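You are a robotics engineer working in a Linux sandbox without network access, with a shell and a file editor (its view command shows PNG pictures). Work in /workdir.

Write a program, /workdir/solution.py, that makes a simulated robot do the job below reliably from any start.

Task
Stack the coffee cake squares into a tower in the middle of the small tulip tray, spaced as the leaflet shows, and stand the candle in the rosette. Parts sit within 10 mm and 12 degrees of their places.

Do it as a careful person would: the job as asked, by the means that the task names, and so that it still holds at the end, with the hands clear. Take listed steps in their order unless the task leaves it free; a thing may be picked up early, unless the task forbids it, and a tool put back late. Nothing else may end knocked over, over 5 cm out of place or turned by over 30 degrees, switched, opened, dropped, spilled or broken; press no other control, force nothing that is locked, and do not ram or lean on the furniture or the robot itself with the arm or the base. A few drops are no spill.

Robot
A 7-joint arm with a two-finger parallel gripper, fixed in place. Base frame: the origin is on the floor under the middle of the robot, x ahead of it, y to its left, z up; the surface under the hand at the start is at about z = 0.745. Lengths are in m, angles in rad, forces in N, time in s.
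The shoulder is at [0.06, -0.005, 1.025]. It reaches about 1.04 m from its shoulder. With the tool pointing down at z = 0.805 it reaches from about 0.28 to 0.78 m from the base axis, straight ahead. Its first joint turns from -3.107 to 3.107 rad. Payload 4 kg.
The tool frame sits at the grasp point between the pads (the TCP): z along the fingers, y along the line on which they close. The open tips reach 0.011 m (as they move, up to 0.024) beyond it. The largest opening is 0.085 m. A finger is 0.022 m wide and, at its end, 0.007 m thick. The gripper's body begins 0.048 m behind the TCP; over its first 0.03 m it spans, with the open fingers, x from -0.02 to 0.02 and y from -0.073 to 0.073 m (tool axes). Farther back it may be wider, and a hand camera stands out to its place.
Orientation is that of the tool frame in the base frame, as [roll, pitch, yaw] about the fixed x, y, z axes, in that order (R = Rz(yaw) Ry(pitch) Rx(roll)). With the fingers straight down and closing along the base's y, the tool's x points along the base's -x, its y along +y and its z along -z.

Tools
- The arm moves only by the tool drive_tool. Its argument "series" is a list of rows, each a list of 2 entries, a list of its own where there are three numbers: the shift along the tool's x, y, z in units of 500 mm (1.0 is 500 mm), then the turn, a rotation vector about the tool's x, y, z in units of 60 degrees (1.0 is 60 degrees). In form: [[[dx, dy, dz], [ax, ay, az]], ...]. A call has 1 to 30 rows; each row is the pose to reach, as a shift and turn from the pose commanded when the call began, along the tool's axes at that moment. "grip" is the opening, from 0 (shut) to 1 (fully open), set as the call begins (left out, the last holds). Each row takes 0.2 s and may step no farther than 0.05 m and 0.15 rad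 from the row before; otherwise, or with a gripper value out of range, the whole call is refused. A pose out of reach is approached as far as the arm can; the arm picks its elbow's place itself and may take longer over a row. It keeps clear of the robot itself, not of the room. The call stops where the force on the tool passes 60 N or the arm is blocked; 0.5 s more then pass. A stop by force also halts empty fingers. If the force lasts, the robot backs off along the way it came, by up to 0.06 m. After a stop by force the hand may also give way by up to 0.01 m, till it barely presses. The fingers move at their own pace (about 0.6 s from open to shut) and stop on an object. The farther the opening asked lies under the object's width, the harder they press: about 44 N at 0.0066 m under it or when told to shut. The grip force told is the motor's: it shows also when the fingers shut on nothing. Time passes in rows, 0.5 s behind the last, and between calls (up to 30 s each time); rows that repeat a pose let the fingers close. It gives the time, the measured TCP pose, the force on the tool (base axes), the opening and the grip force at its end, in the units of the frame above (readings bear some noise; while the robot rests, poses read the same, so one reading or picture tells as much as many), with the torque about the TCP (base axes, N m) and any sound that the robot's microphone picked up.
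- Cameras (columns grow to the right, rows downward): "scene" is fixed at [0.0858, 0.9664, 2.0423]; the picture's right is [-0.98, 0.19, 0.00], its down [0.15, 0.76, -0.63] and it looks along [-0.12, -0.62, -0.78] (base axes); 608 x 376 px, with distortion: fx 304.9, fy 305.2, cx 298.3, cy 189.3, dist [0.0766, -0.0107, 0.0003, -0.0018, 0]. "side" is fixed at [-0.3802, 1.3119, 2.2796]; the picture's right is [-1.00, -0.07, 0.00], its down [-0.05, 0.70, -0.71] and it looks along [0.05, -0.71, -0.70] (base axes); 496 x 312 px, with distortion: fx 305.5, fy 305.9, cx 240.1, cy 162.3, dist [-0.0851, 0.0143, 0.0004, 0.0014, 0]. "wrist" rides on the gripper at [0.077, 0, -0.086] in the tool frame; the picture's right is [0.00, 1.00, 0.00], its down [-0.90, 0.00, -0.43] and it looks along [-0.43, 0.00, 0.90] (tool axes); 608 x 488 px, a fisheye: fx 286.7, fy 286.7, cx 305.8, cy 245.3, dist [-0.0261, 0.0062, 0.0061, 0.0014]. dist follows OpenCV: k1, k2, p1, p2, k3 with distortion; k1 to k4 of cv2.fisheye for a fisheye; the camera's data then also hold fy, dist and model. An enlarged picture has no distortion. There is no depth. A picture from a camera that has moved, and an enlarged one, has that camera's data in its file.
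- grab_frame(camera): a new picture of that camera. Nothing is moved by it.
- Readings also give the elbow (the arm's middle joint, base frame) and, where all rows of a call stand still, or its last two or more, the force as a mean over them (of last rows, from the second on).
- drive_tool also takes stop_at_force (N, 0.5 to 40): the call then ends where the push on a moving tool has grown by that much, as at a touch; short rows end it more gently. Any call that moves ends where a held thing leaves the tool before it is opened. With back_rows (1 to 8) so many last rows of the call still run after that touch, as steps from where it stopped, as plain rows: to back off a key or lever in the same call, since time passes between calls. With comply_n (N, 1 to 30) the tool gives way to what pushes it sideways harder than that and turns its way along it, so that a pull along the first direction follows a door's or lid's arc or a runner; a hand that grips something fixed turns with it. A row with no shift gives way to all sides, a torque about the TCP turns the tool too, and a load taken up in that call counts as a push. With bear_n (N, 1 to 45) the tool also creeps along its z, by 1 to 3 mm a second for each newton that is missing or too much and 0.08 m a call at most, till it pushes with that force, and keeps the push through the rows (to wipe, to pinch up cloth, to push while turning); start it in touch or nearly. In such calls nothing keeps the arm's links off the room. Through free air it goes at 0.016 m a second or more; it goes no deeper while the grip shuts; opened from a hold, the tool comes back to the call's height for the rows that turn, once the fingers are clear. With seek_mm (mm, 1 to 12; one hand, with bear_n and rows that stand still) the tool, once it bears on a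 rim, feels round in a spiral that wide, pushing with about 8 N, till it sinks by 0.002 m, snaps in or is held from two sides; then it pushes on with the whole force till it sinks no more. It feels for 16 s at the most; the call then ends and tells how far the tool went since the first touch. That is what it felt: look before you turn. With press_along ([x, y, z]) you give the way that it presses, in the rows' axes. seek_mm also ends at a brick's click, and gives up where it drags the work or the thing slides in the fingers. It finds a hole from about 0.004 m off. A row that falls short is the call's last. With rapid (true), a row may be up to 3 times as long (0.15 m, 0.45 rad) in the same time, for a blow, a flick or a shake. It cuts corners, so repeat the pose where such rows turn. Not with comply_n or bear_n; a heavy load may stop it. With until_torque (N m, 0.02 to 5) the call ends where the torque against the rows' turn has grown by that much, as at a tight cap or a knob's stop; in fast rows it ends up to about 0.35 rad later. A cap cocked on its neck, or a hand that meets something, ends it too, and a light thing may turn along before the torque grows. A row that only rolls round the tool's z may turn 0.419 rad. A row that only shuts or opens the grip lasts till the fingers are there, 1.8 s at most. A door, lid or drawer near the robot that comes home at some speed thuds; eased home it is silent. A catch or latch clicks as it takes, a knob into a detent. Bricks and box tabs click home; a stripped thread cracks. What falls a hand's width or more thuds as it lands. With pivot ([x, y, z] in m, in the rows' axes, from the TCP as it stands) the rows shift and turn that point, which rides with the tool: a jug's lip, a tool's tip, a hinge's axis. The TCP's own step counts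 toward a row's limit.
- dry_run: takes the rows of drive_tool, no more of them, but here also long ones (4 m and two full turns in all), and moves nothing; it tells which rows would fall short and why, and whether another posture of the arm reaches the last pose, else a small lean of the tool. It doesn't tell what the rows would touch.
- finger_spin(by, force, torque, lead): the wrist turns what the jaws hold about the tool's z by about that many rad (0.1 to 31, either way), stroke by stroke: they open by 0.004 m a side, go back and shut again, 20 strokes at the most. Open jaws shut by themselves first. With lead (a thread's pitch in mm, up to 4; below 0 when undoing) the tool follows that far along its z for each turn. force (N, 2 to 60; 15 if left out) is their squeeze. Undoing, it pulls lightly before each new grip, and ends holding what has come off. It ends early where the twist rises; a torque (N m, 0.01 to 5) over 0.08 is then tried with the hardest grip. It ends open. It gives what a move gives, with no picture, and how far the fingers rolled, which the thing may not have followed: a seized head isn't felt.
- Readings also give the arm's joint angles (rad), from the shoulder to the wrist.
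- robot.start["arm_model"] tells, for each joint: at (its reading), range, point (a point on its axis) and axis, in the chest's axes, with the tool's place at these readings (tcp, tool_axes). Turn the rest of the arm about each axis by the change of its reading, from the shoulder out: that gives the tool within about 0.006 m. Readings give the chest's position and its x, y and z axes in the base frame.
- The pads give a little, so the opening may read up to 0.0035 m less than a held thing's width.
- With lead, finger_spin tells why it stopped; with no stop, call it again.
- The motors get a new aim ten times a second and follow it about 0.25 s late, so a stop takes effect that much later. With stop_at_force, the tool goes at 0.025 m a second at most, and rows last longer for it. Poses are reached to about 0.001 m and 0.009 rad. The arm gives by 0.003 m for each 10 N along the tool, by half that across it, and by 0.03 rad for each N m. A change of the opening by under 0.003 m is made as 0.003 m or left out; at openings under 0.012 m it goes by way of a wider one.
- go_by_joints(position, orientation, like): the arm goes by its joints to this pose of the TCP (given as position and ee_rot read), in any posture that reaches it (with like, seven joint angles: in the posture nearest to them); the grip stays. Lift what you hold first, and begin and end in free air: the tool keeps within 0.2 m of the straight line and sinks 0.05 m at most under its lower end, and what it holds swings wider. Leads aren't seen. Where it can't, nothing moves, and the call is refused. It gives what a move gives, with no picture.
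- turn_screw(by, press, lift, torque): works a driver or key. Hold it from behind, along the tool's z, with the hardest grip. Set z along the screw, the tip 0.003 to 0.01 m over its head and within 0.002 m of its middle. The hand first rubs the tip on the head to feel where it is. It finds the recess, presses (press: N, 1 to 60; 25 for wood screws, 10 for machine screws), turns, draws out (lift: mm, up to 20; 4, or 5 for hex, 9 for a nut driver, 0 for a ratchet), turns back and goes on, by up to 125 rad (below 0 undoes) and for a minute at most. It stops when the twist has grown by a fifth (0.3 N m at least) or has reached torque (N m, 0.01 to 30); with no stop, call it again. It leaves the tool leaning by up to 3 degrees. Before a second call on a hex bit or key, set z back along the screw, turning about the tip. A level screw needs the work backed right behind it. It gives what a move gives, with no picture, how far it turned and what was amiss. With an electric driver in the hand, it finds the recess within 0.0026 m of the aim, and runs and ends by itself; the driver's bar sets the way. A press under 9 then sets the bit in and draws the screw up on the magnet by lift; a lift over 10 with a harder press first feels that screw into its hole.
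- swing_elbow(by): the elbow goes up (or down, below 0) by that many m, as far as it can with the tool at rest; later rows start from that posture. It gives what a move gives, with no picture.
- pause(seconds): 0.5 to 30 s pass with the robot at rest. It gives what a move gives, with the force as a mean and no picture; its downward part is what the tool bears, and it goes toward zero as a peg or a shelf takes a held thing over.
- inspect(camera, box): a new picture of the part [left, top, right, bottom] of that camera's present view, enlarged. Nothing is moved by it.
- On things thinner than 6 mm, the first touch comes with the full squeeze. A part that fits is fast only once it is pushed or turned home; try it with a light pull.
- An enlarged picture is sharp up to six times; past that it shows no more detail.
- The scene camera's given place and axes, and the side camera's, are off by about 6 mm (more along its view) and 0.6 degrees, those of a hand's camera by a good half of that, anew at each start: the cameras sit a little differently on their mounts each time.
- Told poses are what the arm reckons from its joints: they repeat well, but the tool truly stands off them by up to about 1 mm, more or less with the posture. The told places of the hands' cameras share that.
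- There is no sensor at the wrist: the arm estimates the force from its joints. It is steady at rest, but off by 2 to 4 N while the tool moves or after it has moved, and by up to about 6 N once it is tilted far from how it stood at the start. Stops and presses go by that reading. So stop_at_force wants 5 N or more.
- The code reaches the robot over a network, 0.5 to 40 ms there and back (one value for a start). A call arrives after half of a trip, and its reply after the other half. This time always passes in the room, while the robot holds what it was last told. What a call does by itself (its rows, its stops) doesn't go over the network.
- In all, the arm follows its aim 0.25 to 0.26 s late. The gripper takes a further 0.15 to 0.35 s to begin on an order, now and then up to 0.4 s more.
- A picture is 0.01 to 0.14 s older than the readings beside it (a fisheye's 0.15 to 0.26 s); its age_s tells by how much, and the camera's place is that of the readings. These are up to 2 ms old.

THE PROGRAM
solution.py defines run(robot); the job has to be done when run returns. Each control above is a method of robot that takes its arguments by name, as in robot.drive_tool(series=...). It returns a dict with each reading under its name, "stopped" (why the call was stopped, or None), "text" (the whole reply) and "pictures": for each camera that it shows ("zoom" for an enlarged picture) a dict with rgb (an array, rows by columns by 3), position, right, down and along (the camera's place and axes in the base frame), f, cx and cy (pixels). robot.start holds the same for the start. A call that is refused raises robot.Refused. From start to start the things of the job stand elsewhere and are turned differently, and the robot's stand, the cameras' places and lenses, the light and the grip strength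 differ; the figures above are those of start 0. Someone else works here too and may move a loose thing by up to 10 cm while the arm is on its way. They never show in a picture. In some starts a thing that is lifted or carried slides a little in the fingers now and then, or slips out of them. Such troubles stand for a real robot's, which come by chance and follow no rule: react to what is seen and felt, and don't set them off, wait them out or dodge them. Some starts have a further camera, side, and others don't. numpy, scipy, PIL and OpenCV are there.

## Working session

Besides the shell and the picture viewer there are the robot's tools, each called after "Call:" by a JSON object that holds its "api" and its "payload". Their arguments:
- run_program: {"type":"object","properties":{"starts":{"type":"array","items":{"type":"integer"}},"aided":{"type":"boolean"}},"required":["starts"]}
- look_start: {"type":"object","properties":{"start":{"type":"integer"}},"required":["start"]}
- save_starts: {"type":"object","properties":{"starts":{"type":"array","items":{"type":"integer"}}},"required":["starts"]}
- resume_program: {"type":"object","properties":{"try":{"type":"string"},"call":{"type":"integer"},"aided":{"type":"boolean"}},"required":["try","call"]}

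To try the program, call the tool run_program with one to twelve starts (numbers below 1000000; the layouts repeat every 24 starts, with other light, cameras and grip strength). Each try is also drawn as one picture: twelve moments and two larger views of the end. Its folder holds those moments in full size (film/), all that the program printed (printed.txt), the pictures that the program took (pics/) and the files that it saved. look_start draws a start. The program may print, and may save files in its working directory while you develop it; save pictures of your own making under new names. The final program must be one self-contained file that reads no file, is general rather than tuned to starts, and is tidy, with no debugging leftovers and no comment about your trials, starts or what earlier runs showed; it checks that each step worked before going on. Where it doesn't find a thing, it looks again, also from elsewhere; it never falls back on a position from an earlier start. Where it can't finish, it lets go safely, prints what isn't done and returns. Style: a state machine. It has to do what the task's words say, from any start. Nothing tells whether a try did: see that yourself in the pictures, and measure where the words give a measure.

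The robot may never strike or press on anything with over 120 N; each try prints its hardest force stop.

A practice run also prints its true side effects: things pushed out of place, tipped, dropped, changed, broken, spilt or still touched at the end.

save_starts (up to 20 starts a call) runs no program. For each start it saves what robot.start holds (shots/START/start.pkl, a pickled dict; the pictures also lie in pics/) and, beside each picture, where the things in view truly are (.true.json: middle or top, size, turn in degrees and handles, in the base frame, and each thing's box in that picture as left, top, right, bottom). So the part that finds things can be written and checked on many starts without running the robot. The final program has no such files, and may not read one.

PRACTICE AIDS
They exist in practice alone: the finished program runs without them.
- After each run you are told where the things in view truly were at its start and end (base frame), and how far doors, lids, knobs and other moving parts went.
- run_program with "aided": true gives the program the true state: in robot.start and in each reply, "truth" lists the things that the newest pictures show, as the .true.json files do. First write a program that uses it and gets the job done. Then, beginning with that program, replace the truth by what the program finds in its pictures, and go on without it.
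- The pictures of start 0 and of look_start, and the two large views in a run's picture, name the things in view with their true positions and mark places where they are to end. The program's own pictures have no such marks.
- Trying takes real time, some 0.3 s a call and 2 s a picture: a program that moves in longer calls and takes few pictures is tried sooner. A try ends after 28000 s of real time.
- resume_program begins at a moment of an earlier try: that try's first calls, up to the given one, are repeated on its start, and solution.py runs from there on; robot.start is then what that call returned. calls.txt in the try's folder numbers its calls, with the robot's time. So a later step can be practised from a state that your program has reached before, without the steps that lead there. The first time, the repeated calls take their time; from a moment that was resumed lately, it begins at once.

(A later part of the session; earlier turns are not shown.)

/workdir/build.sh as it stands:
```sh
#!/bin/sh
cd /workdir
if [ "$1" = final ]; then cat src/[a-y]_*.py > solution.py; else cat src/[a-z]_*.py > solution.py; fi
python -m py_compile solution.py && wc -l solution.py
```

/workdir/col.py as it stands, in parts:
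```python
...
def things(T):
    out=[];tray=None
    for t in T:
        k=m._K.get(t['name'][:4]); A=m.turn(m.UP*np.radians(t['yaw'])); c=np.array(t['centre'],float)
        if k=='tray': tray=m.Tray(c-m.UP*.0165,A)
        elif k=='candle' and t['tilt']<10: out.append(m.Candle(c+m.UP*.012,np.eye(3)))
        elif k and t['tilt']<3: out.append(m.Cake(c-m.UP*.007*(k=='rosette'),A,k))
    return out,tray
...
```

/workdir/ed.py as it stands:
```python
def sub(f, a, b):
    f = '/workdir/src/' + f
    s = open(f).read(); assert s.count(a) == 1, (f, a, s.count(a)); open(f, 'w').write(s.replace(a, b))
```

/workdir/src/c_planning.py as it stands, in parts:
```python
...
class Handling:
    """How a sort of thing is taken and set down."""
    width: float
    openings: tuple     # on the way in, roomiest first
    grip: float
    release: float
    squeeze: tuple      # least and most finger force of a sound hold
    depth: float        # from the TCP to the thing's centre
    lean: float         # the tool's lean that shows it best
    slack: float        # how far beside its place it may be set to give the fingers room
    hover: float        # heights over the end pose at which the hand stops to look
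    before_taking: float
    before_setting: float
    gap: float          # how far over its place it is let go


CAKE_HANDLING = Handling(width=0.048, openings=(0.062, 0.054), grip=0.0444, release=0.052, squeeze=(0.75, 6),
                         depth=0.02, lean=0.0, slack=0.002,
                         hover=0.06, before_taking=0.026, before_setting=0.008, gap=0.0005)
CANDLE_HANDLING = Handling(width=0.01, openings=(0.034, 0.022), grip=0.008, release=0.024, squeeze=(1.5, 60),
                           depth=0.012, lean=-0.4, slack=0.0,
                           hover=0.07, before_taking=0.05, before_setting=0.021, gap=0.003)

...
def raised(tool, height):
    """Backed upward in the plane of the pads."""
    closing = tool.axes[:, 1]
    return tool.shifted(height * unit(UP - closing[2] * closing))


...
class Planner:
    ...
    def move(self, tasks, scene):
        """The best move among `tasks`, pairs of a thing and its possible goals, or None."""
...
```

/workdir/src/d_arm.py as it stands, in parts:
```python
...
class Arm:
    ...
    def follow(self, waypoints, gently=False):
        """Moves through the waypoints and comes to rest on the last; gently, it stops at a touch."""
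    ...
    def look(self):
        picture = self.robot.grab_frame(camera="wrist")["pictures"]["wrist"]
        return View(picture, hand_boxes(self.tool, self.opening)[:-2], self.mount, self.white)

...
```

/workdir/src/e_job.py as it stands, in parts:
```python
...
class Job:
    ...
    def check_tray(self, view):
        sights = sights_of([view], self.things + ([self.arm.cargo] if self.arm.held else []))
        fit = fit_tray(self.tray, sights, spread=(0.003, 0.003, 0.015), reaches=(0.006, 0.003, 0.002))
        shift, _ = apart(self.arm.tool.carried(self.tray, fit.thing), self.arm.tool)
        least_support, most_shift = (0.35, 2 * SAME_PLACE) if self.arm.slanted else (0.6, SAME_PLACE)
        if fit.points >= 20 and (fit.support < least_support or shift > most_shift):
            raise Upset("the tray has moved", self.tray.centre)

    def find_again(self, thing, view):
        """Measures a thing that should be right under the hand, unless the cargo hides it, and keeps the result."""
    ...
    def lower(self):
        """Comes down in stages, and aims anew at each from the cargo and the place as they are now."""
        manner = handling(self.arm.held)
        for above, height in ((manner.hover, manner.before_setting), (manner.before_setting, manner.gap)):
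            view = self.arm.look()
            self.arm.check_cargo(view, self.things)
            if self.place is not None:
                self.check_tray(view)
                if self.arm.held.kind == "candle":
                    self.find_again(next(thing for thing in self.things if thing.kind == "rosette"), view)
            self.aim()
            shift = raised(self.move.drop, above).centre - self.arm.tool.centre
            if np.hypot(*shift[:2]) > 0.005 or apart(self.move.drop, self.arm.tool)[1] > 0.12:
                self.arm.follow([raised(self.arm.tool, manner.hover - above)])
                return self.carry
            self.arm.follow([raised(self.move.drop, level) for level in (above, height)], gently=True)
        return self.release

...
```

```bash
cd /workdir && python - <<'E'
from ed import sub
sub('c_planning.py', '''    gap: float          # how far over its place it is let go
''', '''    gap: float          # how far over its place it is let go
    last_rows: int      # for the last stretch down; many make a touch gentle
''')
sub('c_planning.py', '''before_setting=0.008, gap=0.0005)''', '''before_setting=0.008, gap=0.0005, last_rows=1)''')
sub('c_planning.py', '''before_setting=0.021, gap=0.003)''', '''before_setting=0.021, gap=0.003, last_rows=14)''')
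sub('e_job.py', '''        for above, height in ((manner.hover, manner.before_setting), (manner.before_setting, manner.gap)):
''', '''        for above, height, rows in ((manner.hover, manner.before_setting, 1),
                                    (manner.before_setting, manner.gap, manner.last_rows)):
''')
sub('e_job.py', '''            self.arm.follow([raised(self.move.drop, level) for level in (above, height)], gently=True)
''', '''            levels = np.linspace(above, height, rows + 1)
            self.arm.follow([raised(self.move.drop, level) for level in levels], gently=True)
''')
sub('e_job.py', '''        view = self.arm.look()
        if self.place is not None:
            self.check_tray(view)
        self.find_again(self.move.thing, view)
''', '''        self.things.append(self.move.thing)
        view = self.arm.look()
        if self.place is not None:
            self.check_tray(view)
        self.find_again(self.move.thing, view)
''')
E
./build.sh
```

```text
1731 solution.py
```

Call:
{"api": "run_program", "payload": {"starts": [114,116,117,118,119,120,121,122], "aided": true}}

```text
start 114: the program ran to its end; ended at 679 s after 490 calls; force stops 0; side effects: none; picture: runs/041_start114/film.png
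truly, at the start (base frame, m): small tulip tray middle [0.58, 0.04, 0.761], turned -90.0 degrees; chocolate-topped cake square middle [0.655, -0.184, 0.773], turned -88.0 degrees; white-iced cake square middle [0.497, -0.281, 0.773], turned 156.0 degrees; white-iced cake square middle [0.654, 0.264, 0.773], turned -91.0 degrees; white-iced cake square middle [0.495, -0.184, 0.773], turned -83.0 degrees; chocolate-topped cake square middle [0.575, -0.266, 0.773], turned -84.0 degrees; chocolate-topped cake square middle [0.735, -0.184, 0.773], turned -85.0 degrees; white-iced cake square middle [0.494, 0.266, 0.773], turned -92.0 degrees; chocolate-topped cake square middle [0.574, 0.347, 0.773], turned -91.0 degrees; chocolate-topped cake square middle [0.655, -0.266, 0.773], turned -88.0 degrees; coffee-iced cake square middle [0.574, 0.265, 0.773], turned -97.0 degrees; coffee-iced cake square middle [0.494, 0.348, 0.773], turned -90.0 degrees; coffee-iced cake square middle [0.734, 0.346, 0.773], turned -94.0 degrees; coffee-iced cake square middle [0.575, -0.184, 0.773], turned -85.0 degrees; rosette cake square middle [0.654, 0.346, 0.78], turned -97.0 degrees; birthday candle middle [0.735, -0.266, 0.798], turned -90.0 degrees
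truly, at the end (base frame, m): small tulip tray middle [0.58, 0.04, 0.761], turned -90.0 degrees; chocolate-topped cake square middle [0.58, 0.04, 0.767], turned -89.0 degrees; white-iced cake square middle [0.579, -0.026, 0.767], turned 180.0 degrees; white-iced cake square middle [0.579, 0.106, 0.767], turned -90.0 degrees; white-iced cake square middle [0.646, 0.038, 0.767], turned 0.0 degrees; chocolate-topped cake square middle [0.515, -0.024, 0.767], turned -90.0 degrees; chocolate-topped cake square middle [0.516, 0.105, 0.767], turned 0.0 degrees; white-iced cake square middle [0.514, 0.039, 0.767], turned 1.0 degrees; chocolate-topped cake square middle [0.644, 0.103, 0.767], turned -90.0 degrees; chocolate-topped cake square middle [0.643, -0.025, 0.767], turned -90.0 degrees; coffee-iced cake square middle [0.547, 0.008, 0.803], turned -91.0 degrees; coffee-iced cake square middle [0.612, 0.07, 0.803], turned 0.0 degrees; coffee-iced cake square middle [0.546, 0.072, 0.803], turned 0.0 degrees; coffee-iced cake square middle [0.611, 0.008, 0.803], turned -90.0 degrees; rosette cake square middle [0.581, 0.042, 0.846], turned -90.0 degrees; birthday candle middle [0.579, 0.039, 0.896], turned -168.0 degrees
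approach: the coffee square is not where it was expected
lower: the arm was stopped (stopped in row 12: the force on the tool changed by as much as
Done: the tower stands and the candle is in the rosette.

start 116: the program ran to its end; ended at 625 s after 479 calls; force stops 0; side effects: none; picture: runs/041_start116/film.png
truly, at the start (base frame, m): small tulip tray middle [0.598, -0.065, 0.761], turned -91.0 degrees; chocolate-topped cake square middle [0.655, -0.284, 0.773], turned -88.0 degrees; white-iced cake square middle [0.495, -0.366, 0.773], turned -94.0 degrees; white-iced cake square middle [0.655, 0.164, 0.773], turned -91.0 degrees; white-iced cake square middle [0.495, -0.284, 0.773], turned -83.0 degrees; chocolate-topped cake square middle [0.575, -0.366, 0.773], turned -84.0 degrees; chocolate-topped cake square middle [0.735, -0.284, 0.773], turned -85.0 degrees; white-iced cake square middle [0.495, 0.164, 0.773], turned -91.0 degrees; chocolate-topped cake square middle [0.575, 0.246, 0.773], turned -90.0 degrees; chocolate-topped cake square middle [0.655, -0.366, 0.773], turned -88.0 degrees; coffee-iced cake square middle [0.575, 0.164, 0.773], turned -96.0 degrees; coffee-iced cake square middle [0.495, 0.246, 0.773], turned -89.0 degrees; coffee-iced cake square middle [0.735, 0.246, 0.773], turned -93.0 degrees; coffee-iced cake square middle [0.575, -0.284, 0.773], turned -85.0 degrees; rosette cake square middle [0.655, 0.246, 0.78], turned -96.0 degrees; birthday candle middle [0.735, -0.366, 0.798], turned -90.0 degrees
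truly, at the end (base frame, m): small tulip tray middle [0.598, -0.065, 0.761], turned -91.0 degrees; chocolate-topped cake square middle [0.662, -0.003, 0.767], turned -1.0 degrees; white-iced cake square middle [0.532, -0.063, 0.767], turned 179.0 degrees; white-iced cake square middle [0.598, 0.001, 0.767], turned -92.0 degrees; white-iced cake square middle [0.664, -0.066, 0.767], turned 178.0 degrees; chocolate-topped cake square middle [0.534, -0.001, 0.767], turned -91.0 degrees; chocolate-topped cake square middle [0.661, -0.131, 0.767], turned -91.0 degrees; white-iced cake square middle [0.596, -0.131, 0.767], turned -92.0 degrees; chocolate-topped cake square middle [0.597, -0.065, 0.767], turned -91.0 degrees; chocolate-topped cake square middle [0.533, -0.129, 0.767], turned -91.0 degrees; coffee-iced cake square middle [0.565, -0.034, 0.803], turned -91.0 degrees; coffee-iced cake square middle [0.629, -0.034, 0.803], turned -92.0 degrees; coffee-iced cake square middle [0.63, -0.101, 0.803], turned -91.0 degrees; coffee-iced cake square middle [0.566, -0.095, 0.803], turned 179.0 degrees; rosette cake square middle [0.597, -0.066, 0.846], turned -91.0 degrees; birthday candle middle [0.596, -0.063, 0.896], turned 15.0 degrees
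Done: the tower stands and the candle is in the rosette.

start 117: the program ran to its end; ended at 659 s after 490 calls; force stops 0; side effects: none; picture: runs/041_start117/film.png
truly, at the start (base frame, m): small tulip tray middle [0.58, -0.017, 0.761], turned -90.0 degrees; chocolate-topped cake square middle [0.655, -0.234, 0.773], turned -88.0 degrees; white-iced cake square middle [0.495, -0.316, 0.773], turned -94.0 degrees; white-iced cake square middle [0.655, 0.214, 0.773], turned -91.0 degrees; white-iced cake square middle [0.495, -0.234, 0.773], turned -83.0 degrees; chocolate-topped cake square middle [0.575, -0.316, 0.773], turned -84.0 degrees; chocolate-topped cake square middle [0.735, -0.234, 0.773], turned -85.0 degrees; white-iced cake square middle [0.495, 0.214, 0.773], turned -91.0 degrees; chocolate-topped cake square middle [0.575, 0.296, 0.773], turned -90.0 degrees; chocolate-topped cake square middle [0.655, -0.316, 0.773], turned -88.0 degrees; coffee-iced cake square middle [0.575, 0.214, 0.773], turned -96.0 degrees; coffee-iced cake square middle [0.495, 0.296, 0.773], turned -89.0 degrees; coffee-iced cake square middle [0.735, 0.296, 0.773], turned -93.0 degrees; coffee-iced cake square middle [0.575, -0.234, 0.773], turned -85.0 degrees; rosette cake square middle [0.655, 0.296, 0.78], turned -96.0 degrees; birthday candle middle [0.735, -0.316, 0.798], turned -90.0 degrees
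truly, at the end (base frame, m): small tulip tray middle [0.58, -0.017, 0.761], turned -90.0 degrees; chocolate-topped cake square middle [0.516, -0.081, 0.767], turned 0.0 degrees; white-iced cake square middle [0.645, -0.016, 0.767], turned 180.0 degrees; white-iced cake square middle [0.578, -0.083, 0.767], turned -90.0 degrees; white-iced cake square middle [0.515, -0.018, 0.767], turned 1.0 degrees; chocolate-topped cake square middle [0.643, -0.082, 0.767], turned -90.0 degrees; chocolate-topped cake square middle [0.515, 0.047, 0.767], turned 180.0 degrees; white-iced cake square middle [0.58, 0.048, 0.767], turned -90.0 degrees; chocolate-topped cake square middle [0.579, -0.017, 0.767], turned -90.0 degrees; chocolate-topped cake square middle [0.643, 0.047, 0.767], turned -90.0 degrees; coffee-iced cake square middle [0.613, 0.014, 0.803], turned -91.0 degrees; coffee-iced cake square middle [0.611, -0.049, 0.803], turned -90.0 degrees; coffee-iced cake square middle [0.548, 0.017, 0.803], turned -90.0 degrees; coffee-iced cake square middle [0.547, -0.05, 0.803], turned -1.0 degrees; rosette cake square middle [0.578, -0.018, 0.846], turned -90.0 degrees; birthday candle middle [0.578, -0.014, 0.896], turned 87.0 degrees
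grip: the coffee square slipped out of the fingers
Done: the tower stands and the candle is in the rosette.

start 118: the program ran to its end; ended at 648 s after 486 calls; force stops 0; side effects: none; picture: runs/041_start118/film.png
truly, at the start (base frame, m): small tulip tray middle [0.59, -0.059, 0.761], turned -87.0 degrees; chocolate-topped cake square middle [0.655, -0.284, 0.773], turned -88.0 degrees; white-iced cake square middle [0.495, -0.366, 0.773], turned -94.0 degrees; white-iced cake square middle [0.655, 0.164, 0.773], turned -91.0 degrees; white-iced cake square middle [0.495, -0.284, 0.773], turned -83.0 degrees; chocolate-topped cake square middle [0.575, -0.366, 0.773], turned -84.0 degrees; chocolate-topped cake square middle [0.735, -0.284, 0.773], turned -85.0 degrees; white-iced cake square middle [0.485, 0.166, 0.773], turned 84.0 degrees; chocolate-topped cake square middle [0.575, 0.246, 0.773], turned -90.0 degrees; chocolate-topped cake square middle [0.655, -0.366, 0.773], turned -88.0 degrees; coffee-iced cake square middle [0.575, 0.164, 0.773], turned -96.0 degrees; coffee-iced cake square middle [0.495, 0.246, 0.773], turned -89.0 degrees; coffee-iced cake square middle [0.735, 0.246, 0.773], turned -93.0 degrees; coffee-iced cake square middle [0.575, -0.284, 0.773], turned -85.0 degrees; rosette cake square middle [0.655, 0.246, 0.78], turned -96.0 degrees; birthday candle middle [0.735, -0.366, 0.798], turned -90.0 degrees
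truly, at the end (base frame, m): small tulip tray middle [0.59, -0.059, 0.761], turned -87.0 degrees; chocolate-topped cake square middle [0.657, -0.119, 0.767], turned -87.0 degrees; white-iced cake square middle [0.587, 0.008, 0.767], turned -87.0 degrees; white-iced cake square middle [0.525, -0.061, 0.767], turned 93.0 degrees; white-iced cake square middle [0.656, -0.054, 0.767], turned -177.0 degrees; chocolate-topped cake square middle [0.529, -0.125, 0.767], turned -87.0 degrees; chocolate-topped cake square middle [0.522, 0.002, 0.767], turned -177.0 degrees; white-iced cake square middle [0.594, -0.124, 0.767], turned 93.0 degrees; chocolate-topped cake square middle [0.59, -0.058, 0.767], turned -87.0 degrees; chocolate-topped cake square middle [0.651, 0.009, 0.767], turned -87.0 degrees; coffee-iced cake square middle [0.623, -0.088, 0.803], turned -87.0 degrees; coffee-iced cake square middle [0.56, -0.092, 0.803], turned -87.0 degrees; coffee-iced cake square middle [0.557, -0.026, 0.803], turned -86.0 degrees; coffee-iced cake square middle [0.621, -0.024, 0.803], turned -177.0 degrees; rosette cake square middle [0.59, -0.059, 0.846], turned -87.0 degrees; birthday candle middle [0.594, -0.06, 0.896], turned 41.0 degrees
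Done: the tower stands and the candle is in the rosette.

start 119: the program ran to its end; ended at 675 s after 507 calls; force stops 0; side effects: none; picture: runs/041_start119/film.png
truly, at the start (base frame, m): small tulip tray middle [0.594, 0.04, 0.761], turned -90.0 degrees; chocolate-topped cake square middle [0.655, -0.184, 0.773], turned -88.0 degrees; white-iced cake square middle [0.495, -0.266, 0.773], turned -94.0 degrees; white-iced cake square middle [0.655, 0.264, 0.773], turned -91.0 degrees; white-iced cake square middle [0.495, -0.184, 0.773], turned -83.0 degrees; chocolate-topped cake square middle [0.575, -0.266, 0.773], turned -84.0 degrees; chocolate-topped cake square middle [0.735, -0.184, 0.773], turned -85.0 degrees; white-iced cake square middle [0.495, 0.264, 0.773], turned -91.0 degrees; chocolate-topped cake square middle [0.575, 0.346, 0.773], turned -90.0 degrees; chocolate-topped cake square middle [0.655, -0.266, 0.773], turned -88.0 degrees; coffee-iced cake square middle [0.575, 0.264, 0.773], turned -96.0 degrees; coffee-iced cake square middle [0.471, 0.343, 0.773], turned 97.0 degrees; coffee-iced cake square middle [0.735, 0.346, 0.773], turned -93.0 degrees; coffee-iced cake square middle [0.575, -0.184, 0.773], turned -85.0 degrees; rosette cake square middle [0.655, 0.346, 0.78], turned -96.0 degrees; birthday candle middle [0.735, -0.266, 0.798], turned -90.0 degrees
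truly, at the end (base frame, m): small tulip tray middle [0.594, 0.04, 0.761], turned -90.0 degrees; chocolate-topped cake square middle [0.659, 0.105, 0.767], turned 1.0 degrees; white-iced cake square middle [0.594, 0.105, 0.767], turned -90.0 degrees; white-iced cake square middle [0.595, -0.025, 0.767], turned -90.0 degrees; white-iced cake square middle [0.66, 0.039, 0.767], turned 0.0 degrees; chocolate-topped cake square middle [0.594, 0.04, 0.767], turned -90.0 degrees; chocolate-topped cake square middle [0.532, -0.024, 0.767], turned -90.0 degrees; white-iced cake square middle [0.529, 0.039, 0.767], turned 0.0 degrees; chocolate-topped cake square middle [0.659, -0.023, 0.767], turned -90.0 degrees; chocolate-topped cake square middle [0.531, 0.104, 0.767], turned -90.0 degrees; coffee-iced cake square middle [0.627, 0.07, 0.803], turned 1.0 degrees; coffee-iced cake square middle [0.562, 0.008, 0.803], turned 90.0 degrees; coffee-iced cake square middle [0.563, 0.074, 0.803], turned 90.0 degrees; coffee-iced cake square middle [0.626, 0.009, 0.803], turned -90.0 degrees; rosette cake square middle [0.596, 0.041, 0.846], turned -90.0 degrees; birthday candle middle [0.596, 0.037, 0.896], turned 149.0 degrees
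approach: the chocolate square is not where it was expected
check: the candle is not where it was expected
Done: the tower stands and the candle is in the rosette.

start 120: the program ran to its end; ended at 633 s after 472 calls; force stops 0; side effects: none; picture: runs/041_start120/film.png
truly, at the start (base frame, m): small tulip tray middle [0.587, -0.058, 0.761], turned -89.0 degrees; chocolate-topped cake square middle [0.655, -0.284, 0.773], turned -88.0 degrees; white-iced cake square middle [0.495, -0.366, 0.773], turned -94.0 degrees; white-iced cake square middle [0.655, 0.164, 0.773], turned -91.0 degrees; white-iced cake square middle [0.495, -0.284, 0.773], turned -83.0 degrees; chocolate-topped cake square middle [0.575, -0.366, 0.773], turned -84.0 degrees; chocolate-topped cake square middle [0.735, -0.284, 0.773], turned -85.0 degrees; white-iced cake square middle [0.495, 0.164, 0.773], turned -91.0 degrees; chocolate-topped cake square middle [0.575, 0.246, 0.773], turned -90.0 degrees; chocolate-topped cake square middle [0.655, -0.366, 0.773], turned -88.0 degrees; coffee-iced cake square middle [0.575, 0.164, 0.773], turned -96.0 degrees; coffee-iced cake square middle [0.495, 0.246, 0.773], turned -89.0 degrees; coffee-iced cake square middle [0.735, 0.246, 0.773], turned -93.0 degrees; coffee-iced cake square middle [0.575, -0.284, 0.773], turned -85.0 degrees; rosette cake square middle [0.655, 0.246, 0.78], turned -96.0 degrees; birthday candle middle [0.735, -0.366, 0.798], turned -90.0 degrees
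truly, at the end (base frame, m): small tulip tray middle [0.587, -0.058, 0.761], turned -89.0 degrees; chocolate-topped cake square middle [0.651, -0.12, 0.767], turned -89.0 degrees; white-iced cake square middle [0.653, -0.056, 0.767], turned -179.0 degrees; white-iced cake square middle [0.587, -0.123, 0.767], turned -89.0 degrees; white-iced cake square middle [0.521, -0.057, 0.767], turned -179.0 degrees; chocolate-topped cake square middle [0.522, -0.122, 0.767], turned -89.0 degrees; chocolate-topped cake square middle [0.521, 0.006, 0.767], turned -179.0 degrees; white-iced cake square middle [0.585, 0.008, 0.767], turned -89.0 degrees; chocolate-topped cake square middle [0.585, -0.057, 0.767], turned -89.0 degrees; chocolate-topped cake square middle [0.649, 0.008, 0.767], turned -89.0 degrees; coffee-iced cake square middle [0.618, -0.088, 0.803], turned -89.0 degrees; coffee-iced cake square middle [0.555, -0.089, 0.803], turned -90.0 degrees; coffee-iced cake square middle [0.553, -0.024, 0.803], turned -89.0 degrees; coffee-iced cake square middle [0.618, -0.024, 0.803], turned -179.0 degrees; rosette cake square middle [0.585, -0.057, 0.846], turned -89.0 degrees; birthday candle middle [0.584, -0.054, 0.896], turned 139.0 degrees
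check: the candle is not where it was expected
Done: the tower stands and the candle is in the rosette.

start 121: the program ran to its end; ended at 647 s after 483 calls; force stops 0; side effects: none; picture: runs/041_start121/film.png
truly, at the start (base frame, m): small tulip tray middle [0.59, -0.061, 0.761], turned -94.0 degrees; chocolate-topped cake square middle [0.65, -0.288, 0.773], turned -86.0 degrees; white-iced cake square middle [0.493, -0.374, 0.773], turned -92.0 degrees; white-iced cake square middle [0.655, 0.164, 0.773], turned -91.0 degrees; white-iced cake square middle [0.49, -0.292, 0.773], turned -82.0 degrees; chocolate-topped cake square middle [0.573, -0.372, 0.773], turned -83.0 degrees; chocolate-topped cake square middle [0.73, -0.286, 0.773], turned -84.0 degrees; white-iced cake square middle [0.495, 0.164, 0.773], turned -91.0 degrees; chocolate-topped cake square middle [0.575, 0.246, 0.773], turned -90.0 degrees; chocolate-topped cake square middle [0.653, -0.37, 0.773], turned -86.0 degrees; coffee-iced cake square middle [0.575, 0.164, 0.773], turned -96.0 degrees; coffee-iced cake square middle [0.495, 0.246, 0.773], turned -89.0 degrees; coffee-iced cake square middle [0.735, 0.246, 0.773], turned -93.0 degrees; coffee-iced cake square middle [0.57, -0.29, 0.773], turned -83.0 degrees; rosette cake square middle [0.655, 0.246, 0.78], turned -96.0 degrees; birthday candle middle [0.733, -0.368, 0.798], turned -88.0 degrees
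truly, at the end (base frame, m): small tulip tray middle [0.59, -0.061, 0.761], turned -94.0 degrees; chocolate-topped cake square middle [0.53, 0.007, 0.767], turned -95.0 degrees; white-iced cake square middle [0.584, -0.127, 0.767], turned -94.0 degrees; white-iced cake square middle [0.595, 0.004, 0.767], turned -95.0 degrees; white-iced cake square middle [0.524, -0.055, 0.767], turned 175.0 degrees; chocolate-topped cake square middle [0.657, -0.002, 0.767], turned -94.0 degrees; chocolate-topped cake square middle [0.647, -0.13, 0.767], turned -4.0 degrees; white-iced cake square middle [0.654, -0.066, 0.767], turned 85.0 degrees; chocolate-topped cake square middle [0.588, -0.061, 0.767], turned -94.0 degrees; chocolate-topped cake square middle [0.519, -0.12, 0.767], turned -95.0 degrees; coffee-iced cake square middle [0.56, -0.027, 0.803], turned -95.0 degrees; coffee-iced cake square middle [0.623, -0.031, 0.803], turned -95.0 degrees; coffee-iced cake square middle [0.618, -0.098, 0.803], turned -94.0 degrees; coffee-iced cake square middle [0.555, -0.089, 0.803], turned 176.0 degrees; rosette cake square middle [0.589, -0.061, 0.846], turned -95.0 degrees; birthday candle middle [0.588, -0.062, 0.897], turned 145.0 degrees
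Done: the tower stands and the candle is in the rosette.

start 122: the program ran to its end; ended at 625 s after 473 calls; force stops 0; side effects: none; picture: runs/041_start122/film.png
truly, at the start (base frame, m): small tulip tray middle [0.594, -0.061, 0.761], turned -94.0 degrees; chocolate-topped cake square middle [0.652, -0.29, 0.773], turned -89.0 degrees; white-iced cake square middle [0.49, -0.37, 0.773], turned -95.0 degrees; white-iced cake square middle [0.655, 0.164, 0.773], turned -91.0 degrees; white-iced cake square middle [0.492, -0.288, 0.773], turned -84.0 degrees; chocolate-topped cake square middle [0.57, -0.371, 0.773], turned -85.0 degrees; chocolate-topped cake square middle [0.732, -0.291, 0.773], turned -86.0 degrees; white-iced cake square middle [0.495, 0.164, 0.773], turned -92.0 degrees; chocolate-topped cake square middle [0.575, 0.246, 0.773], turned -90.0 degrees; chocolate-topped cake square middle [0.65, -0.372, 0.773], turned -88.0 degrees; coffee-iced cake square middle [0.575, 0.164, 0.773], turned -96.0 degrees; coffee-iced cake square middle [0.495, 0.246, 0.773], turned -89.0 degrees; coffee-iced cake square middle [0.735, 0.246, 0.773], turned -93.0 degrees; coffee-iced cake square middle [0.572, -0.289, 0.773], turned -86.0 degrees; rosette cake square middle [0.655, 0.246, 0.78], turned -96.0 degrees; birthday candle middle [0.73, -0.373, 0.798], turned -91.0 degrees
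truly, at the end (base frame, m): small tulip tray middle [0.594, -0.061, 0.761], turned -94.0 degrees; chocolate-topped cake square middle [0.534, 0.008, 0.767], turned -94.0 degrees; white-iced cake square middle [0.588, -0.127, 0.767], turned -94.0 degrees; white-iced cake square middle [0.598, 0.005, 0.767], turned -94.0 degrees; white-iced cake square middle [0.527, -0.055, 0.767], turned 176.0 degrees; chocolate-topped cake square middle [0.661, -0.002, 0.767], turned -94.0 degrees; chocolate-topped cake square middle [0.653, -0.129, 0.767], turned -94.0 degrees; white-iced cake square middle [0.66, -0.065, 0.767], turned 86.0 degrees; chocolate-topped cake square middle [0.593, -0.061, 0.767], turned -94.0 degrees; chocolate-topped cake square middle [0.525, -0.12, 0.767], turned -94.0 degrees; coffee-iced cake square middle [0.564, -0.026, 0.803], turned -94.0 degrees; coffee-iced cake square middle [0.627, -0.032, 0.803], turned -94.0 degrees; coffee-iced cake square middle [0.625, -0.095, 0.803], turned 177.0 degrees; coffee-iced cake square middle [0.559, -0.089, 0.803], turned 176.0 degrees; rosette cake square middle [0.593, -0.061, 0.846], turned -94.0 degrees; birthday candle middle [0.593, -0.064, 0.896], turned 29.0 degrees
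Done: the tower stands and the candle is in the rosette.
```

```bash
cd /workdir; for r in 119 120; do echo == $r; grep -B14 -A6 '>>>> check' runs/041_start$r/out.txt | cut -c1-170; grep 'candl' runs/041_start$r/out.txt | tail -1; done; echo == 117;  grep -B12 -A22 '>>>> grip' runs/041_start117/out.txt | cut -c1-170; echo == 114; grep -B14 '>>>> lower' runs/041_start114/out.txt | cut -c1-170; grep -l '>>>> check: the candle' runs/*/out.txt
```

```text
== 119
     fingers True 0.01 22.1
[474 615s] carry
[476 621s] lower
     held candl [596  40 976] y-30 t1 err [-0.1 -0.4 -1.5] y4 (true tilt 1) in hand [ 0.2 -0.  14.6] c0.57 s0.95 n32 0.01 21.3
     tray c0.00 s0.99 n136 [ 0.4 -0.   0.5]
     seen roset [596  40 838] y0 t0 err [ 1.4  0.2 -1.1] y0 (true tilt 0) c0.92 s0.97 n51
     held candl [597  40 930] y-30 t0 err [ 0.  -0.3 -1.2] y5 (true tilt 1) in hand [ 0.4 -0.1 14.2] c0.66 s0.88 n32 0.01 22.4
     tray c0.00 s1.00 n118 [ 0.2 -0.   0.6]
     seen roset [597  40 839] y-0 t1 err [1.6 0.2 0. ] y-0 (true tilt 0) c0.89 s0.97 n55
[481 629s] release
     fingers True 0.024 0.1
[486 634s] check
     tray c0.00 s1.00 n131 [0.4 0.  1. ]
     last evidence c0.91 s0.54 n48
>>>> check: the candle is not where it was expected
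[487 634s] search [597.1  40.2 745. ]
   tray tray [595  40 745] y0 t0 err [ 1.4 -0.2  0.4] y0 (true tilt 0)
      candl [597  36 910] y-30 t6 err [1.1 0.2 2.4] y1 (true tilt 6)
      roset [597  41 837] y0 t0 err [ 1.3 -0.3 -1.8] y0 (true tilt 0)
      coffe [562   7 802] y-1 t0 err [ 0.3 -0.8 -1. ] y-1 (true tilt 0)
      coffe [628  70 803] y1 t0 err [ 0.9  0.3 -0.1] y0 (true tilt 0)
>>>> Done: the tower stands and the candle is in the rosette.
== 120
     fingers True 0.0101 4.2
[442 574s] carry
[444 583s] lower
     held candl [586 -57 979] y-30 t1 err [1.2 0.5 1. ] y10 (true tilt 1) in hand [-0.9  0.6 12.2] c0.60 s0.91 n33 0.0101 4.1
     tray c0.00 s0.88 n109 [ 1.6  0.9 -2.1]
     seen roset [587 -56 838] y1 t0 err [ 1.7  1.1 -1.3] y0 (true tilt 0) c0.93 s1.00 n54
     held candl [586 -56 930] y-30 t0 err [1.4 0.9 0.4] y10 (true tilt 0) in hand [-0.9  0.4 12.3] c0.51 s0.95 n33 0.0101 4.2
     tray c0.00 s0.98 n87 [0.2 0.8 0.8]
     seen roset [586 -56 839] y0 t0 err [ 1.3  1.3 -0.1] y-1 (true tilt 0) c0.95 s0.81 n64
[448 590s] release
     fingers True 0.0244 0.0
[453 595s] check
     tray c0.00 s0.99 n103 [ 0.2  1.1 -0.2]
     last evidence c0.91 s0.60 n48
>>>> check: the candle is not where it was expected
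[454 595s] search [586.3 -55.4 745. ]
   tray tray [587 -57 745] y1 t0 err [-0.   1.1  0.4] y-0 (true tilt 0)
      candl [584 -52 909] y-30 t5 err [0.1 0.6 1.4] y11 (true tilt 6)
      roset [585 -57 837] y1 t0 err [ 0.3  0.4 -1.9] y-0 (true tilt 0)
      coffe [555 -89 802] y-0 t0 err [ 0.2  0.1 -1.2] y-0 (true tilt 0)
      coffe [619 -88 802] y1 t0 err [ 0.8  0.1 -0.7] y-0 (true tilt 0)
>>>> Done: the tower stands and the candle is in the rosette.
== 117
      choco [515 -82 764] y0 t0 err [-0.8 -1.2 -3. ] y0 (true tilt 0)
   missing {}
MOVE 9 9 ('coffe [575 214 772] y-5 t0 err [-0.3  0.  -1.4] y1 (true tilt 0)', 'grasp', [-0.09, 0.0, -0.0], 0.062, 'drop', [-0.0, -0.0, -0.0], np.float64(0.02))
[278 360s] approach
     seen coffe [576 215 772] y-6 t0 err [ 0.8  1.  -0.5] y-0 (true tilt 0) c0.86 s1.00 n56
     seen coffe [576 215 773] y-6 t0 err [ 1.2  0.9 -0.1] y-0 (true tilt 0) c0.92 s0.99 n56
     seen coffe [577 215 773] y-6 t1 err [ 1.5  0.7 -0. ] y-0 (true tilt 0) c0.92 s0.96 n56
[285 371s] grip
     fingers True 0.0456 1.6
     !! call 291 drive_tool stopped in row 5: the held thing left the tool; the commande [] 0.046 0.1 [0.7, -0.7, -1.7]
     fingers True 0.046 0.1
     last evidence c0.19 s0.76 n16
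>>>> grip: the coffee square slipped out of the fingers
[295 381s] search [576.7 215.  745. ]
      coffe [736 297 772] y-3 t0 err [ 0.8  1.3 -1.1] y-0 (true tilt 0)
      coffe [494 297 771] y1 t0 err [-0.8  0.8 -1.9] y0 (true tilt 0)
      roset [655 297 771] y-5 t0 err [ 0.4  1.3 -1.8] y1 (true tilt 0)
      white [580  47 766] y-0 t0 err [ 0.  -0.8 -0.9] y-0 (true tilt 0)
      choco [515  45 765] y-1 t0 err [-0.5 -1.7 -2.4] y-1 (true tilt 0)
      choco [644  46 765] y-0 t0 err [ 1.5 -1.3 -1.9] y-0 (true tilt 0)
      coffe [576 214 770] y-7 t0 err [-0.1  0.2 -2.5] y0 (true tilt 0)
   missing {}
MOVE 9 9 ('coffe [494 297 771] y1 t0 err [-0.8  0.8 -1.9] y0 (true tilt 0)', 'grasp', [0.02, 0.0, 0.0], 0.062, 'drop', [-0.0, 0.0, -0.0], np.float64(0.02))
[303 398s] approach
     seen coffe [496 297 772] y1 t0 err [ 0.7  0.8 -1.4] y0 (true tilt 0) c0.86 s0.93 n56
     seen coffe [496 297 773] y1 t1 err [ 1.3  1.  -0.1] y-0 (true tilt 0) c0.93 s0.94 n56
     seen coffe [496 297 773] y1 t1 err [ 1.5  1.  -0.1] y-0 (true tilt 0) c0.94 s1.00 n56
[311 410s] grip
     fingers True 0.0451 1.9
[317 417s] carry
[318 421s] lower
     held coffe [612 -49 859] y0 t1 err [ 1.5  0.1 -0.4] y0 (true tilt 2) in hand [-0.2 -0.4 24.3] c0.93 s0.90 n45 0.0451 1.4
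     tray c0.00 s1.00 n89 [-0.4  0.2  0.1]
     held coffe [612 -49 812] y0 t0 err [ 1.3 -0.2  0.7] y0 (true tilt 1) in hand [ 0.1 -0.4 23.9] c0.94 s0.97 n45 0.0451 1.5
     tray c0.00 s1.00 n82 [-0.1 -0.2  0.6]
== 114
     seen candl [ 735 -266  810] y-11 t1 err [-0.1  0.3 -0.3] y-11 (true tilt 0) c0.91 s0.94 n53
     seen candl [ 735 -265  810] y-11 t1 err [0.1 0.5 0.2] y-11 (true tilt 0) c0.91 s0.95 n53
[445 594s] grip
     fingers True 0.0099 22.1
[451 601s] carry
[453 607s] lower
     held candl [580  39 977] y-30 t1 err [ 0.3  0.  -0.7] y-12 (true tilt 1) in hand [-0.2 -0.2 13.5] c0.49 s0.70 n29 0.0099 21.9
     tray c0.00 s0.99 n134 [ 0.5 -0.9  0.3]
     seen roset [581  40 838] y0 t0 err [ 1.8 -0.4 -1.2] y0 (true tilt 0) c0.92 s0.99 n52
     held candl [582  39 930] y-30 t1 err [ 0.1  0.1 -0.8] y-12 (true tilt 3) in hand [ 0.   0.  13.6] c0.51 s0.88 n31 0.0099 22.2
     tray c0.00 s1.00 n115 [ 0.3 -0.4  0.1]
     seen roset [581  40 838] y0 t1 err [ 2.4  0.1 -0.5] y0 (true tilt 0) c0.89 s0.97 n54
     !! call 458 drive_tool stopped in row 12: the force on the tool changed by as much  [] 0.0099 21.2 [-2.2, 1.0, -0.5]
     last evidence c0.89 s0.97 n54
>>>> lower: the arm was stopped (stopped in row 12: the force on the tool changed by as much as was asked; the commanded pose now lies on the row's line, as far along as 
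runs/037_start3101/out.txt
runs/038_start3100/out.txt
runs/038_start3101/out.txt
runs/040_start2103/out.txt
runs/041_start119/out.txt
runs/041_start120/out.txt
```

```bash
cd /workdir && for r in 114 119; do grep -B4 -A16 '>>>> approach' runs/041_start$r/out.txt | cut -c1-170; done; grep -h -A2 '\] check' runs/04[01]*/out.txt runs/03[2-5]*/out.txt | grep 'seen candl' | cut -c1-140
```

```text
   missing {}
MOVE 9 9 ('coffe [ 575 -184  771] y4 t0 err [-32.7  23.3  -1.7] y0 (true tilt 0)', 'grasp', [0.07, -0.0, -0.0], 0.062, 'drop', [-0.01, -0.0, -0.0], np.float64(0.01))
[273 358s] approach
     last evidence c0.32 s0.24 n56
>>>> approach: the coffee square is not where it was expected
[277 366s] search [ 575.3 -183.7  745. ]
      candl [ 736 -268  810] y-11 t1 err [ 1.5 -1.9  0.3] y-11 (true tilt 0)
      white [580 -25 766] y-1 t0 err [ 1.3  0.6 -1. ] y-1 (true tilt 0)
      choco [645 -25 765] y-0 t0 err [ 1.6 -0.  -2.3] y-0 (true tilt 0)
      choco [516 -23 765] y-1 t0 err [ 0.9  1.2 -2.4] y-1 (true tilt 0)
      coffe [ 608 -208  772] y4 t0 err [ 0.1 -0.6 -1.4] y-0 (true tilt 0)
   missing {}
MOVE 9 9 ('coffe [ 608 -208  772] y4 t0 err [ 0.1 -0.6 -1.4] y-0 (true tilt 0)', 'grasp', [0.06, 0.0, 0.0], 0.062, 'drop', [-0.01, -0.0, -0.0], np.float64(0.01))
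[285 383s] approach
     seen coffe [ 609 -208  772] y3 t0 err [ 0.9 -0.6 -0.5] y-1 (true tilt 0) c0.88 s1.00 n56
     seen coffe [ 609 -208  773] y3 t1 err [ 0.9 -0.7 -0.5] y-1 (true tilt 0) c0.90 s1.00 n56
     seen coffe [ 609 -207  773] y3 t1 err [ 1.4 -0.4 -0.1] y-1 (true tilt 0) c0.92 s1.00 n56
[292 394s] grip
     !! call 294 drive_tool stopped in row 1: the held thing left the tool; the commande [] 0.0455 0.3 [-1.6, 0.4, -1.8]
     fingers True 0.0452 1.0
[299 403s] carry
   missing {}
MOVE 0 0 ('choco [ 656 -183  772] y2 t0 err [ 1.3  0.6 -1.1] y0 (true tilt 0)', 'grasp', [0.04, -0.0, 0.0], 0.062, 'drop', [0.0, 0.0, -0.0], np.float64(0.01))
[33 64s] approach
     last evidence c0.31 s0.44 n48
>>>> approach: the chocolate square is not where it was expected
[36 72s] search [ 656.3 -183.4  745. ]
      candl [ 737 -266  811] y4 t1 err [ 1.8 -0.6  1.3] y4 (true tilt 0)
      choco [ 737 -184  772] y5 t0 err [ 1.5  0.2 -1. ] y0 (true tilt 0)
      choco [ 656 -266  772] y2 t0 err [ 1.1 -0.2 -0.9] y0 (true tilt 0)
      coffe [ 576 -184  772] y5 t0 err [ 0.6 -0.1 -0.7] y-0 (true tilt 0)
      white [ 495 -267  772] y-3 t0 err [ 0.4 -0.6 -0.7] y1 (true tilt 0)
      white [ 495 -184  772] y7 t0 err [-0.1 -0.3 -1.4] y0 (true tilt 0)
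      choco [ 576 -267  771] y6 t0 err [ 0.7 -0.6 -1.6] y-0 (true tilt 0)
      choco [ 679 -205  772] y3 t0 err [ 1.1 -0.5 -0.7] y0 (true tilt 0)
   missing {}
MOVE 0 0 ('choco [ 576 -267  771] y6 t0 err [ 0.7 -0.6 -1.6] y-0 (true tilt 0)', 'grasp', [0.1, -0.0, 0.0], 0.062, 'drop', [0.0, -0.0, -0.0], np.float64(0.02))
[47 92s] approach
     seen choco [ 576 -266  772] y6 t0 err [ 1.2 -0.  -0.8] y-0 (true tilt 0) c0.94 s1.00 n48
     seen choco [ 576 -266  773] y5 t0 err [ 1.2 -0.2 -0.3] y-1 (true tilt 0) c0.92 s0.97 n48
     seen choco [ 576 -266  773] y6 t0 err [ 1.   0.  -0.1] y-0 (true tilt 0) c0.96 s0.98 n48
[54 103s] grip
     seen candl [583  27 912] y-30 t1 err [ 2.8 -0.5  3.7] y6 (true tilt 6) c0.91 s0.85 n48 misfit 0.27
     seen candl [580  39 912] y30 t1 err [ 1.8 -1.4  4.1] y-15 (true tilt 6) c0.91 s0.83 n48 misfit 0.27
     seen candl [588 -66 911] y30 t0 err [ 1.4 -3.   2.1] y2 (true tilt 2) c0.91 s0.91 n47 misfit 0.18
     seen candl [599 -70 912] y-0 t1 err [ 0.9 -4.4  2.8] y5 (true tilt 4) c0.91 s0.90 n48 misfit 0.21
     seen candl [578 -60 912] y0 t0 err [-0.8 -1.2  3.5] y16 (true tilt 6) c0.82 s0.78 n48 misfit 0.19
     seen candl [539 -78 912] y0 t0 err [-0.9  8.8  3.5] y41 (true tilt 6) c0.91 s0.77 n48 misfit 0.74
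     seen candl [582  39 912] y0 t1 err [2.5 0.5 4.1] y-12 (true tilt 6) c0.91 s0.85 n48 misfit 0.22
     seen candl [598 -67 913] y30 t1 err [ 2.2 -4.4  5.2] y15 (true tilt 6) c0.91 s0.93 n48 misfit 0.26
     seen candl [581 -13 911] y-0 t2 err [2.9 0.5 3.3] y3 (true tilt 6) c0.91 s0.63 n48 misfit 0.33
     seen candl [593 -56 912] y30 t0 err [-1.2  3.8  3.6] y-11 (true tilt 6) c0.81 s0.62 n48 misfit 0.29
     seen candl [590 -59 911] y-30 t1 err [1.8 2.9 2.3] y5 (true tilt 1) c0.91 s0.88 n48 misfit 0.17
     seen candl [592 -62 911] y30 t1 err [-1.1  1.7  3.3] y1 (true tilt 6) c0.81 s0.74 n48 misfit 0.17
     seen candl [574  35 911] y-30 t0 err [-0.1  0.1  2.7] y7 (true tilt 6) c0.91 s0.79 n48 misfit 0.31
     seen candl [580  40 913] y-30 t1 err [3.3 0.7 4.9] y6 (true tilt 6) c0.91 s0.87 n48 misfit 0.24
     seen candl [598 138 911] y-30 t0 err [ 2.  -2.6  1.6] y-3 (true tilt 0) c0.91 s0.94 n48 misfit 0.23
     seen candl [598 -71 911] y30 t1 err [ 1.2 -2.4  3.3] y5 (true tilt 6) c0.81 s0.83 n48 misfit 0.46
     seen candl [ 598 -114  912] y-30 t1 err [-0.7 -3.7  3.5] y2 (true tilt 6) c0.91 s0.81 n48 misfit 0.17
     seen candl [593 -60 911] y30 t2 err [2.7 1.6 3.3] y-5 (true tilt 6) c0.91 s0.65 n48 misfit 0.30
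     seen candl [596 -63 910] y-30 t1 err [ 0.7 -0.2  0.6] y44 (true tilt 1) c0.91 s0.92 n48 misfit 0.09
     seen candl [588 -56 911] y0 t2 err [5.6 4.  3. ] y-2 (true tilt 6) c0.91 s0.78 n48 misfit 0.76
     seen candl [580 -63 912] y-0 t1 err [ 2.8 -5.   4.3] y5 (true tilt 6) c0.91 s0.81 n48 misfit 0.23
     seen candl [589 -64 910] y30 t1 err [ 1.2 -2.5  0.8] y6 (true tilt 3) c0.91 s0.90 n48 misfit 0.20
     seen candl [603  44 911] y-30 t1 err [5.8 1.7 3.1] y-17 (true tilt 6) c0.89 s0.81 n48 misfit 0.72
     seen candl [581 -20 911] y-0 t2 err [3.1 0.  3.5] y-2 (true tilt 6) c0.91 s0.70 n48 misfit 0.30
     seen candl [593 -58 911] y-30 t3 err [ 2.8 -2.   2.9] y9 (true tilt 6) c0.91 s0.69 n48 misfit 0.34
     seen candl [594 -57 911] y30 t0 err [0.3 2.1 2.6] y-2 (true tilt 6) c0.81 s0.80 n48 misfit 0.22
```

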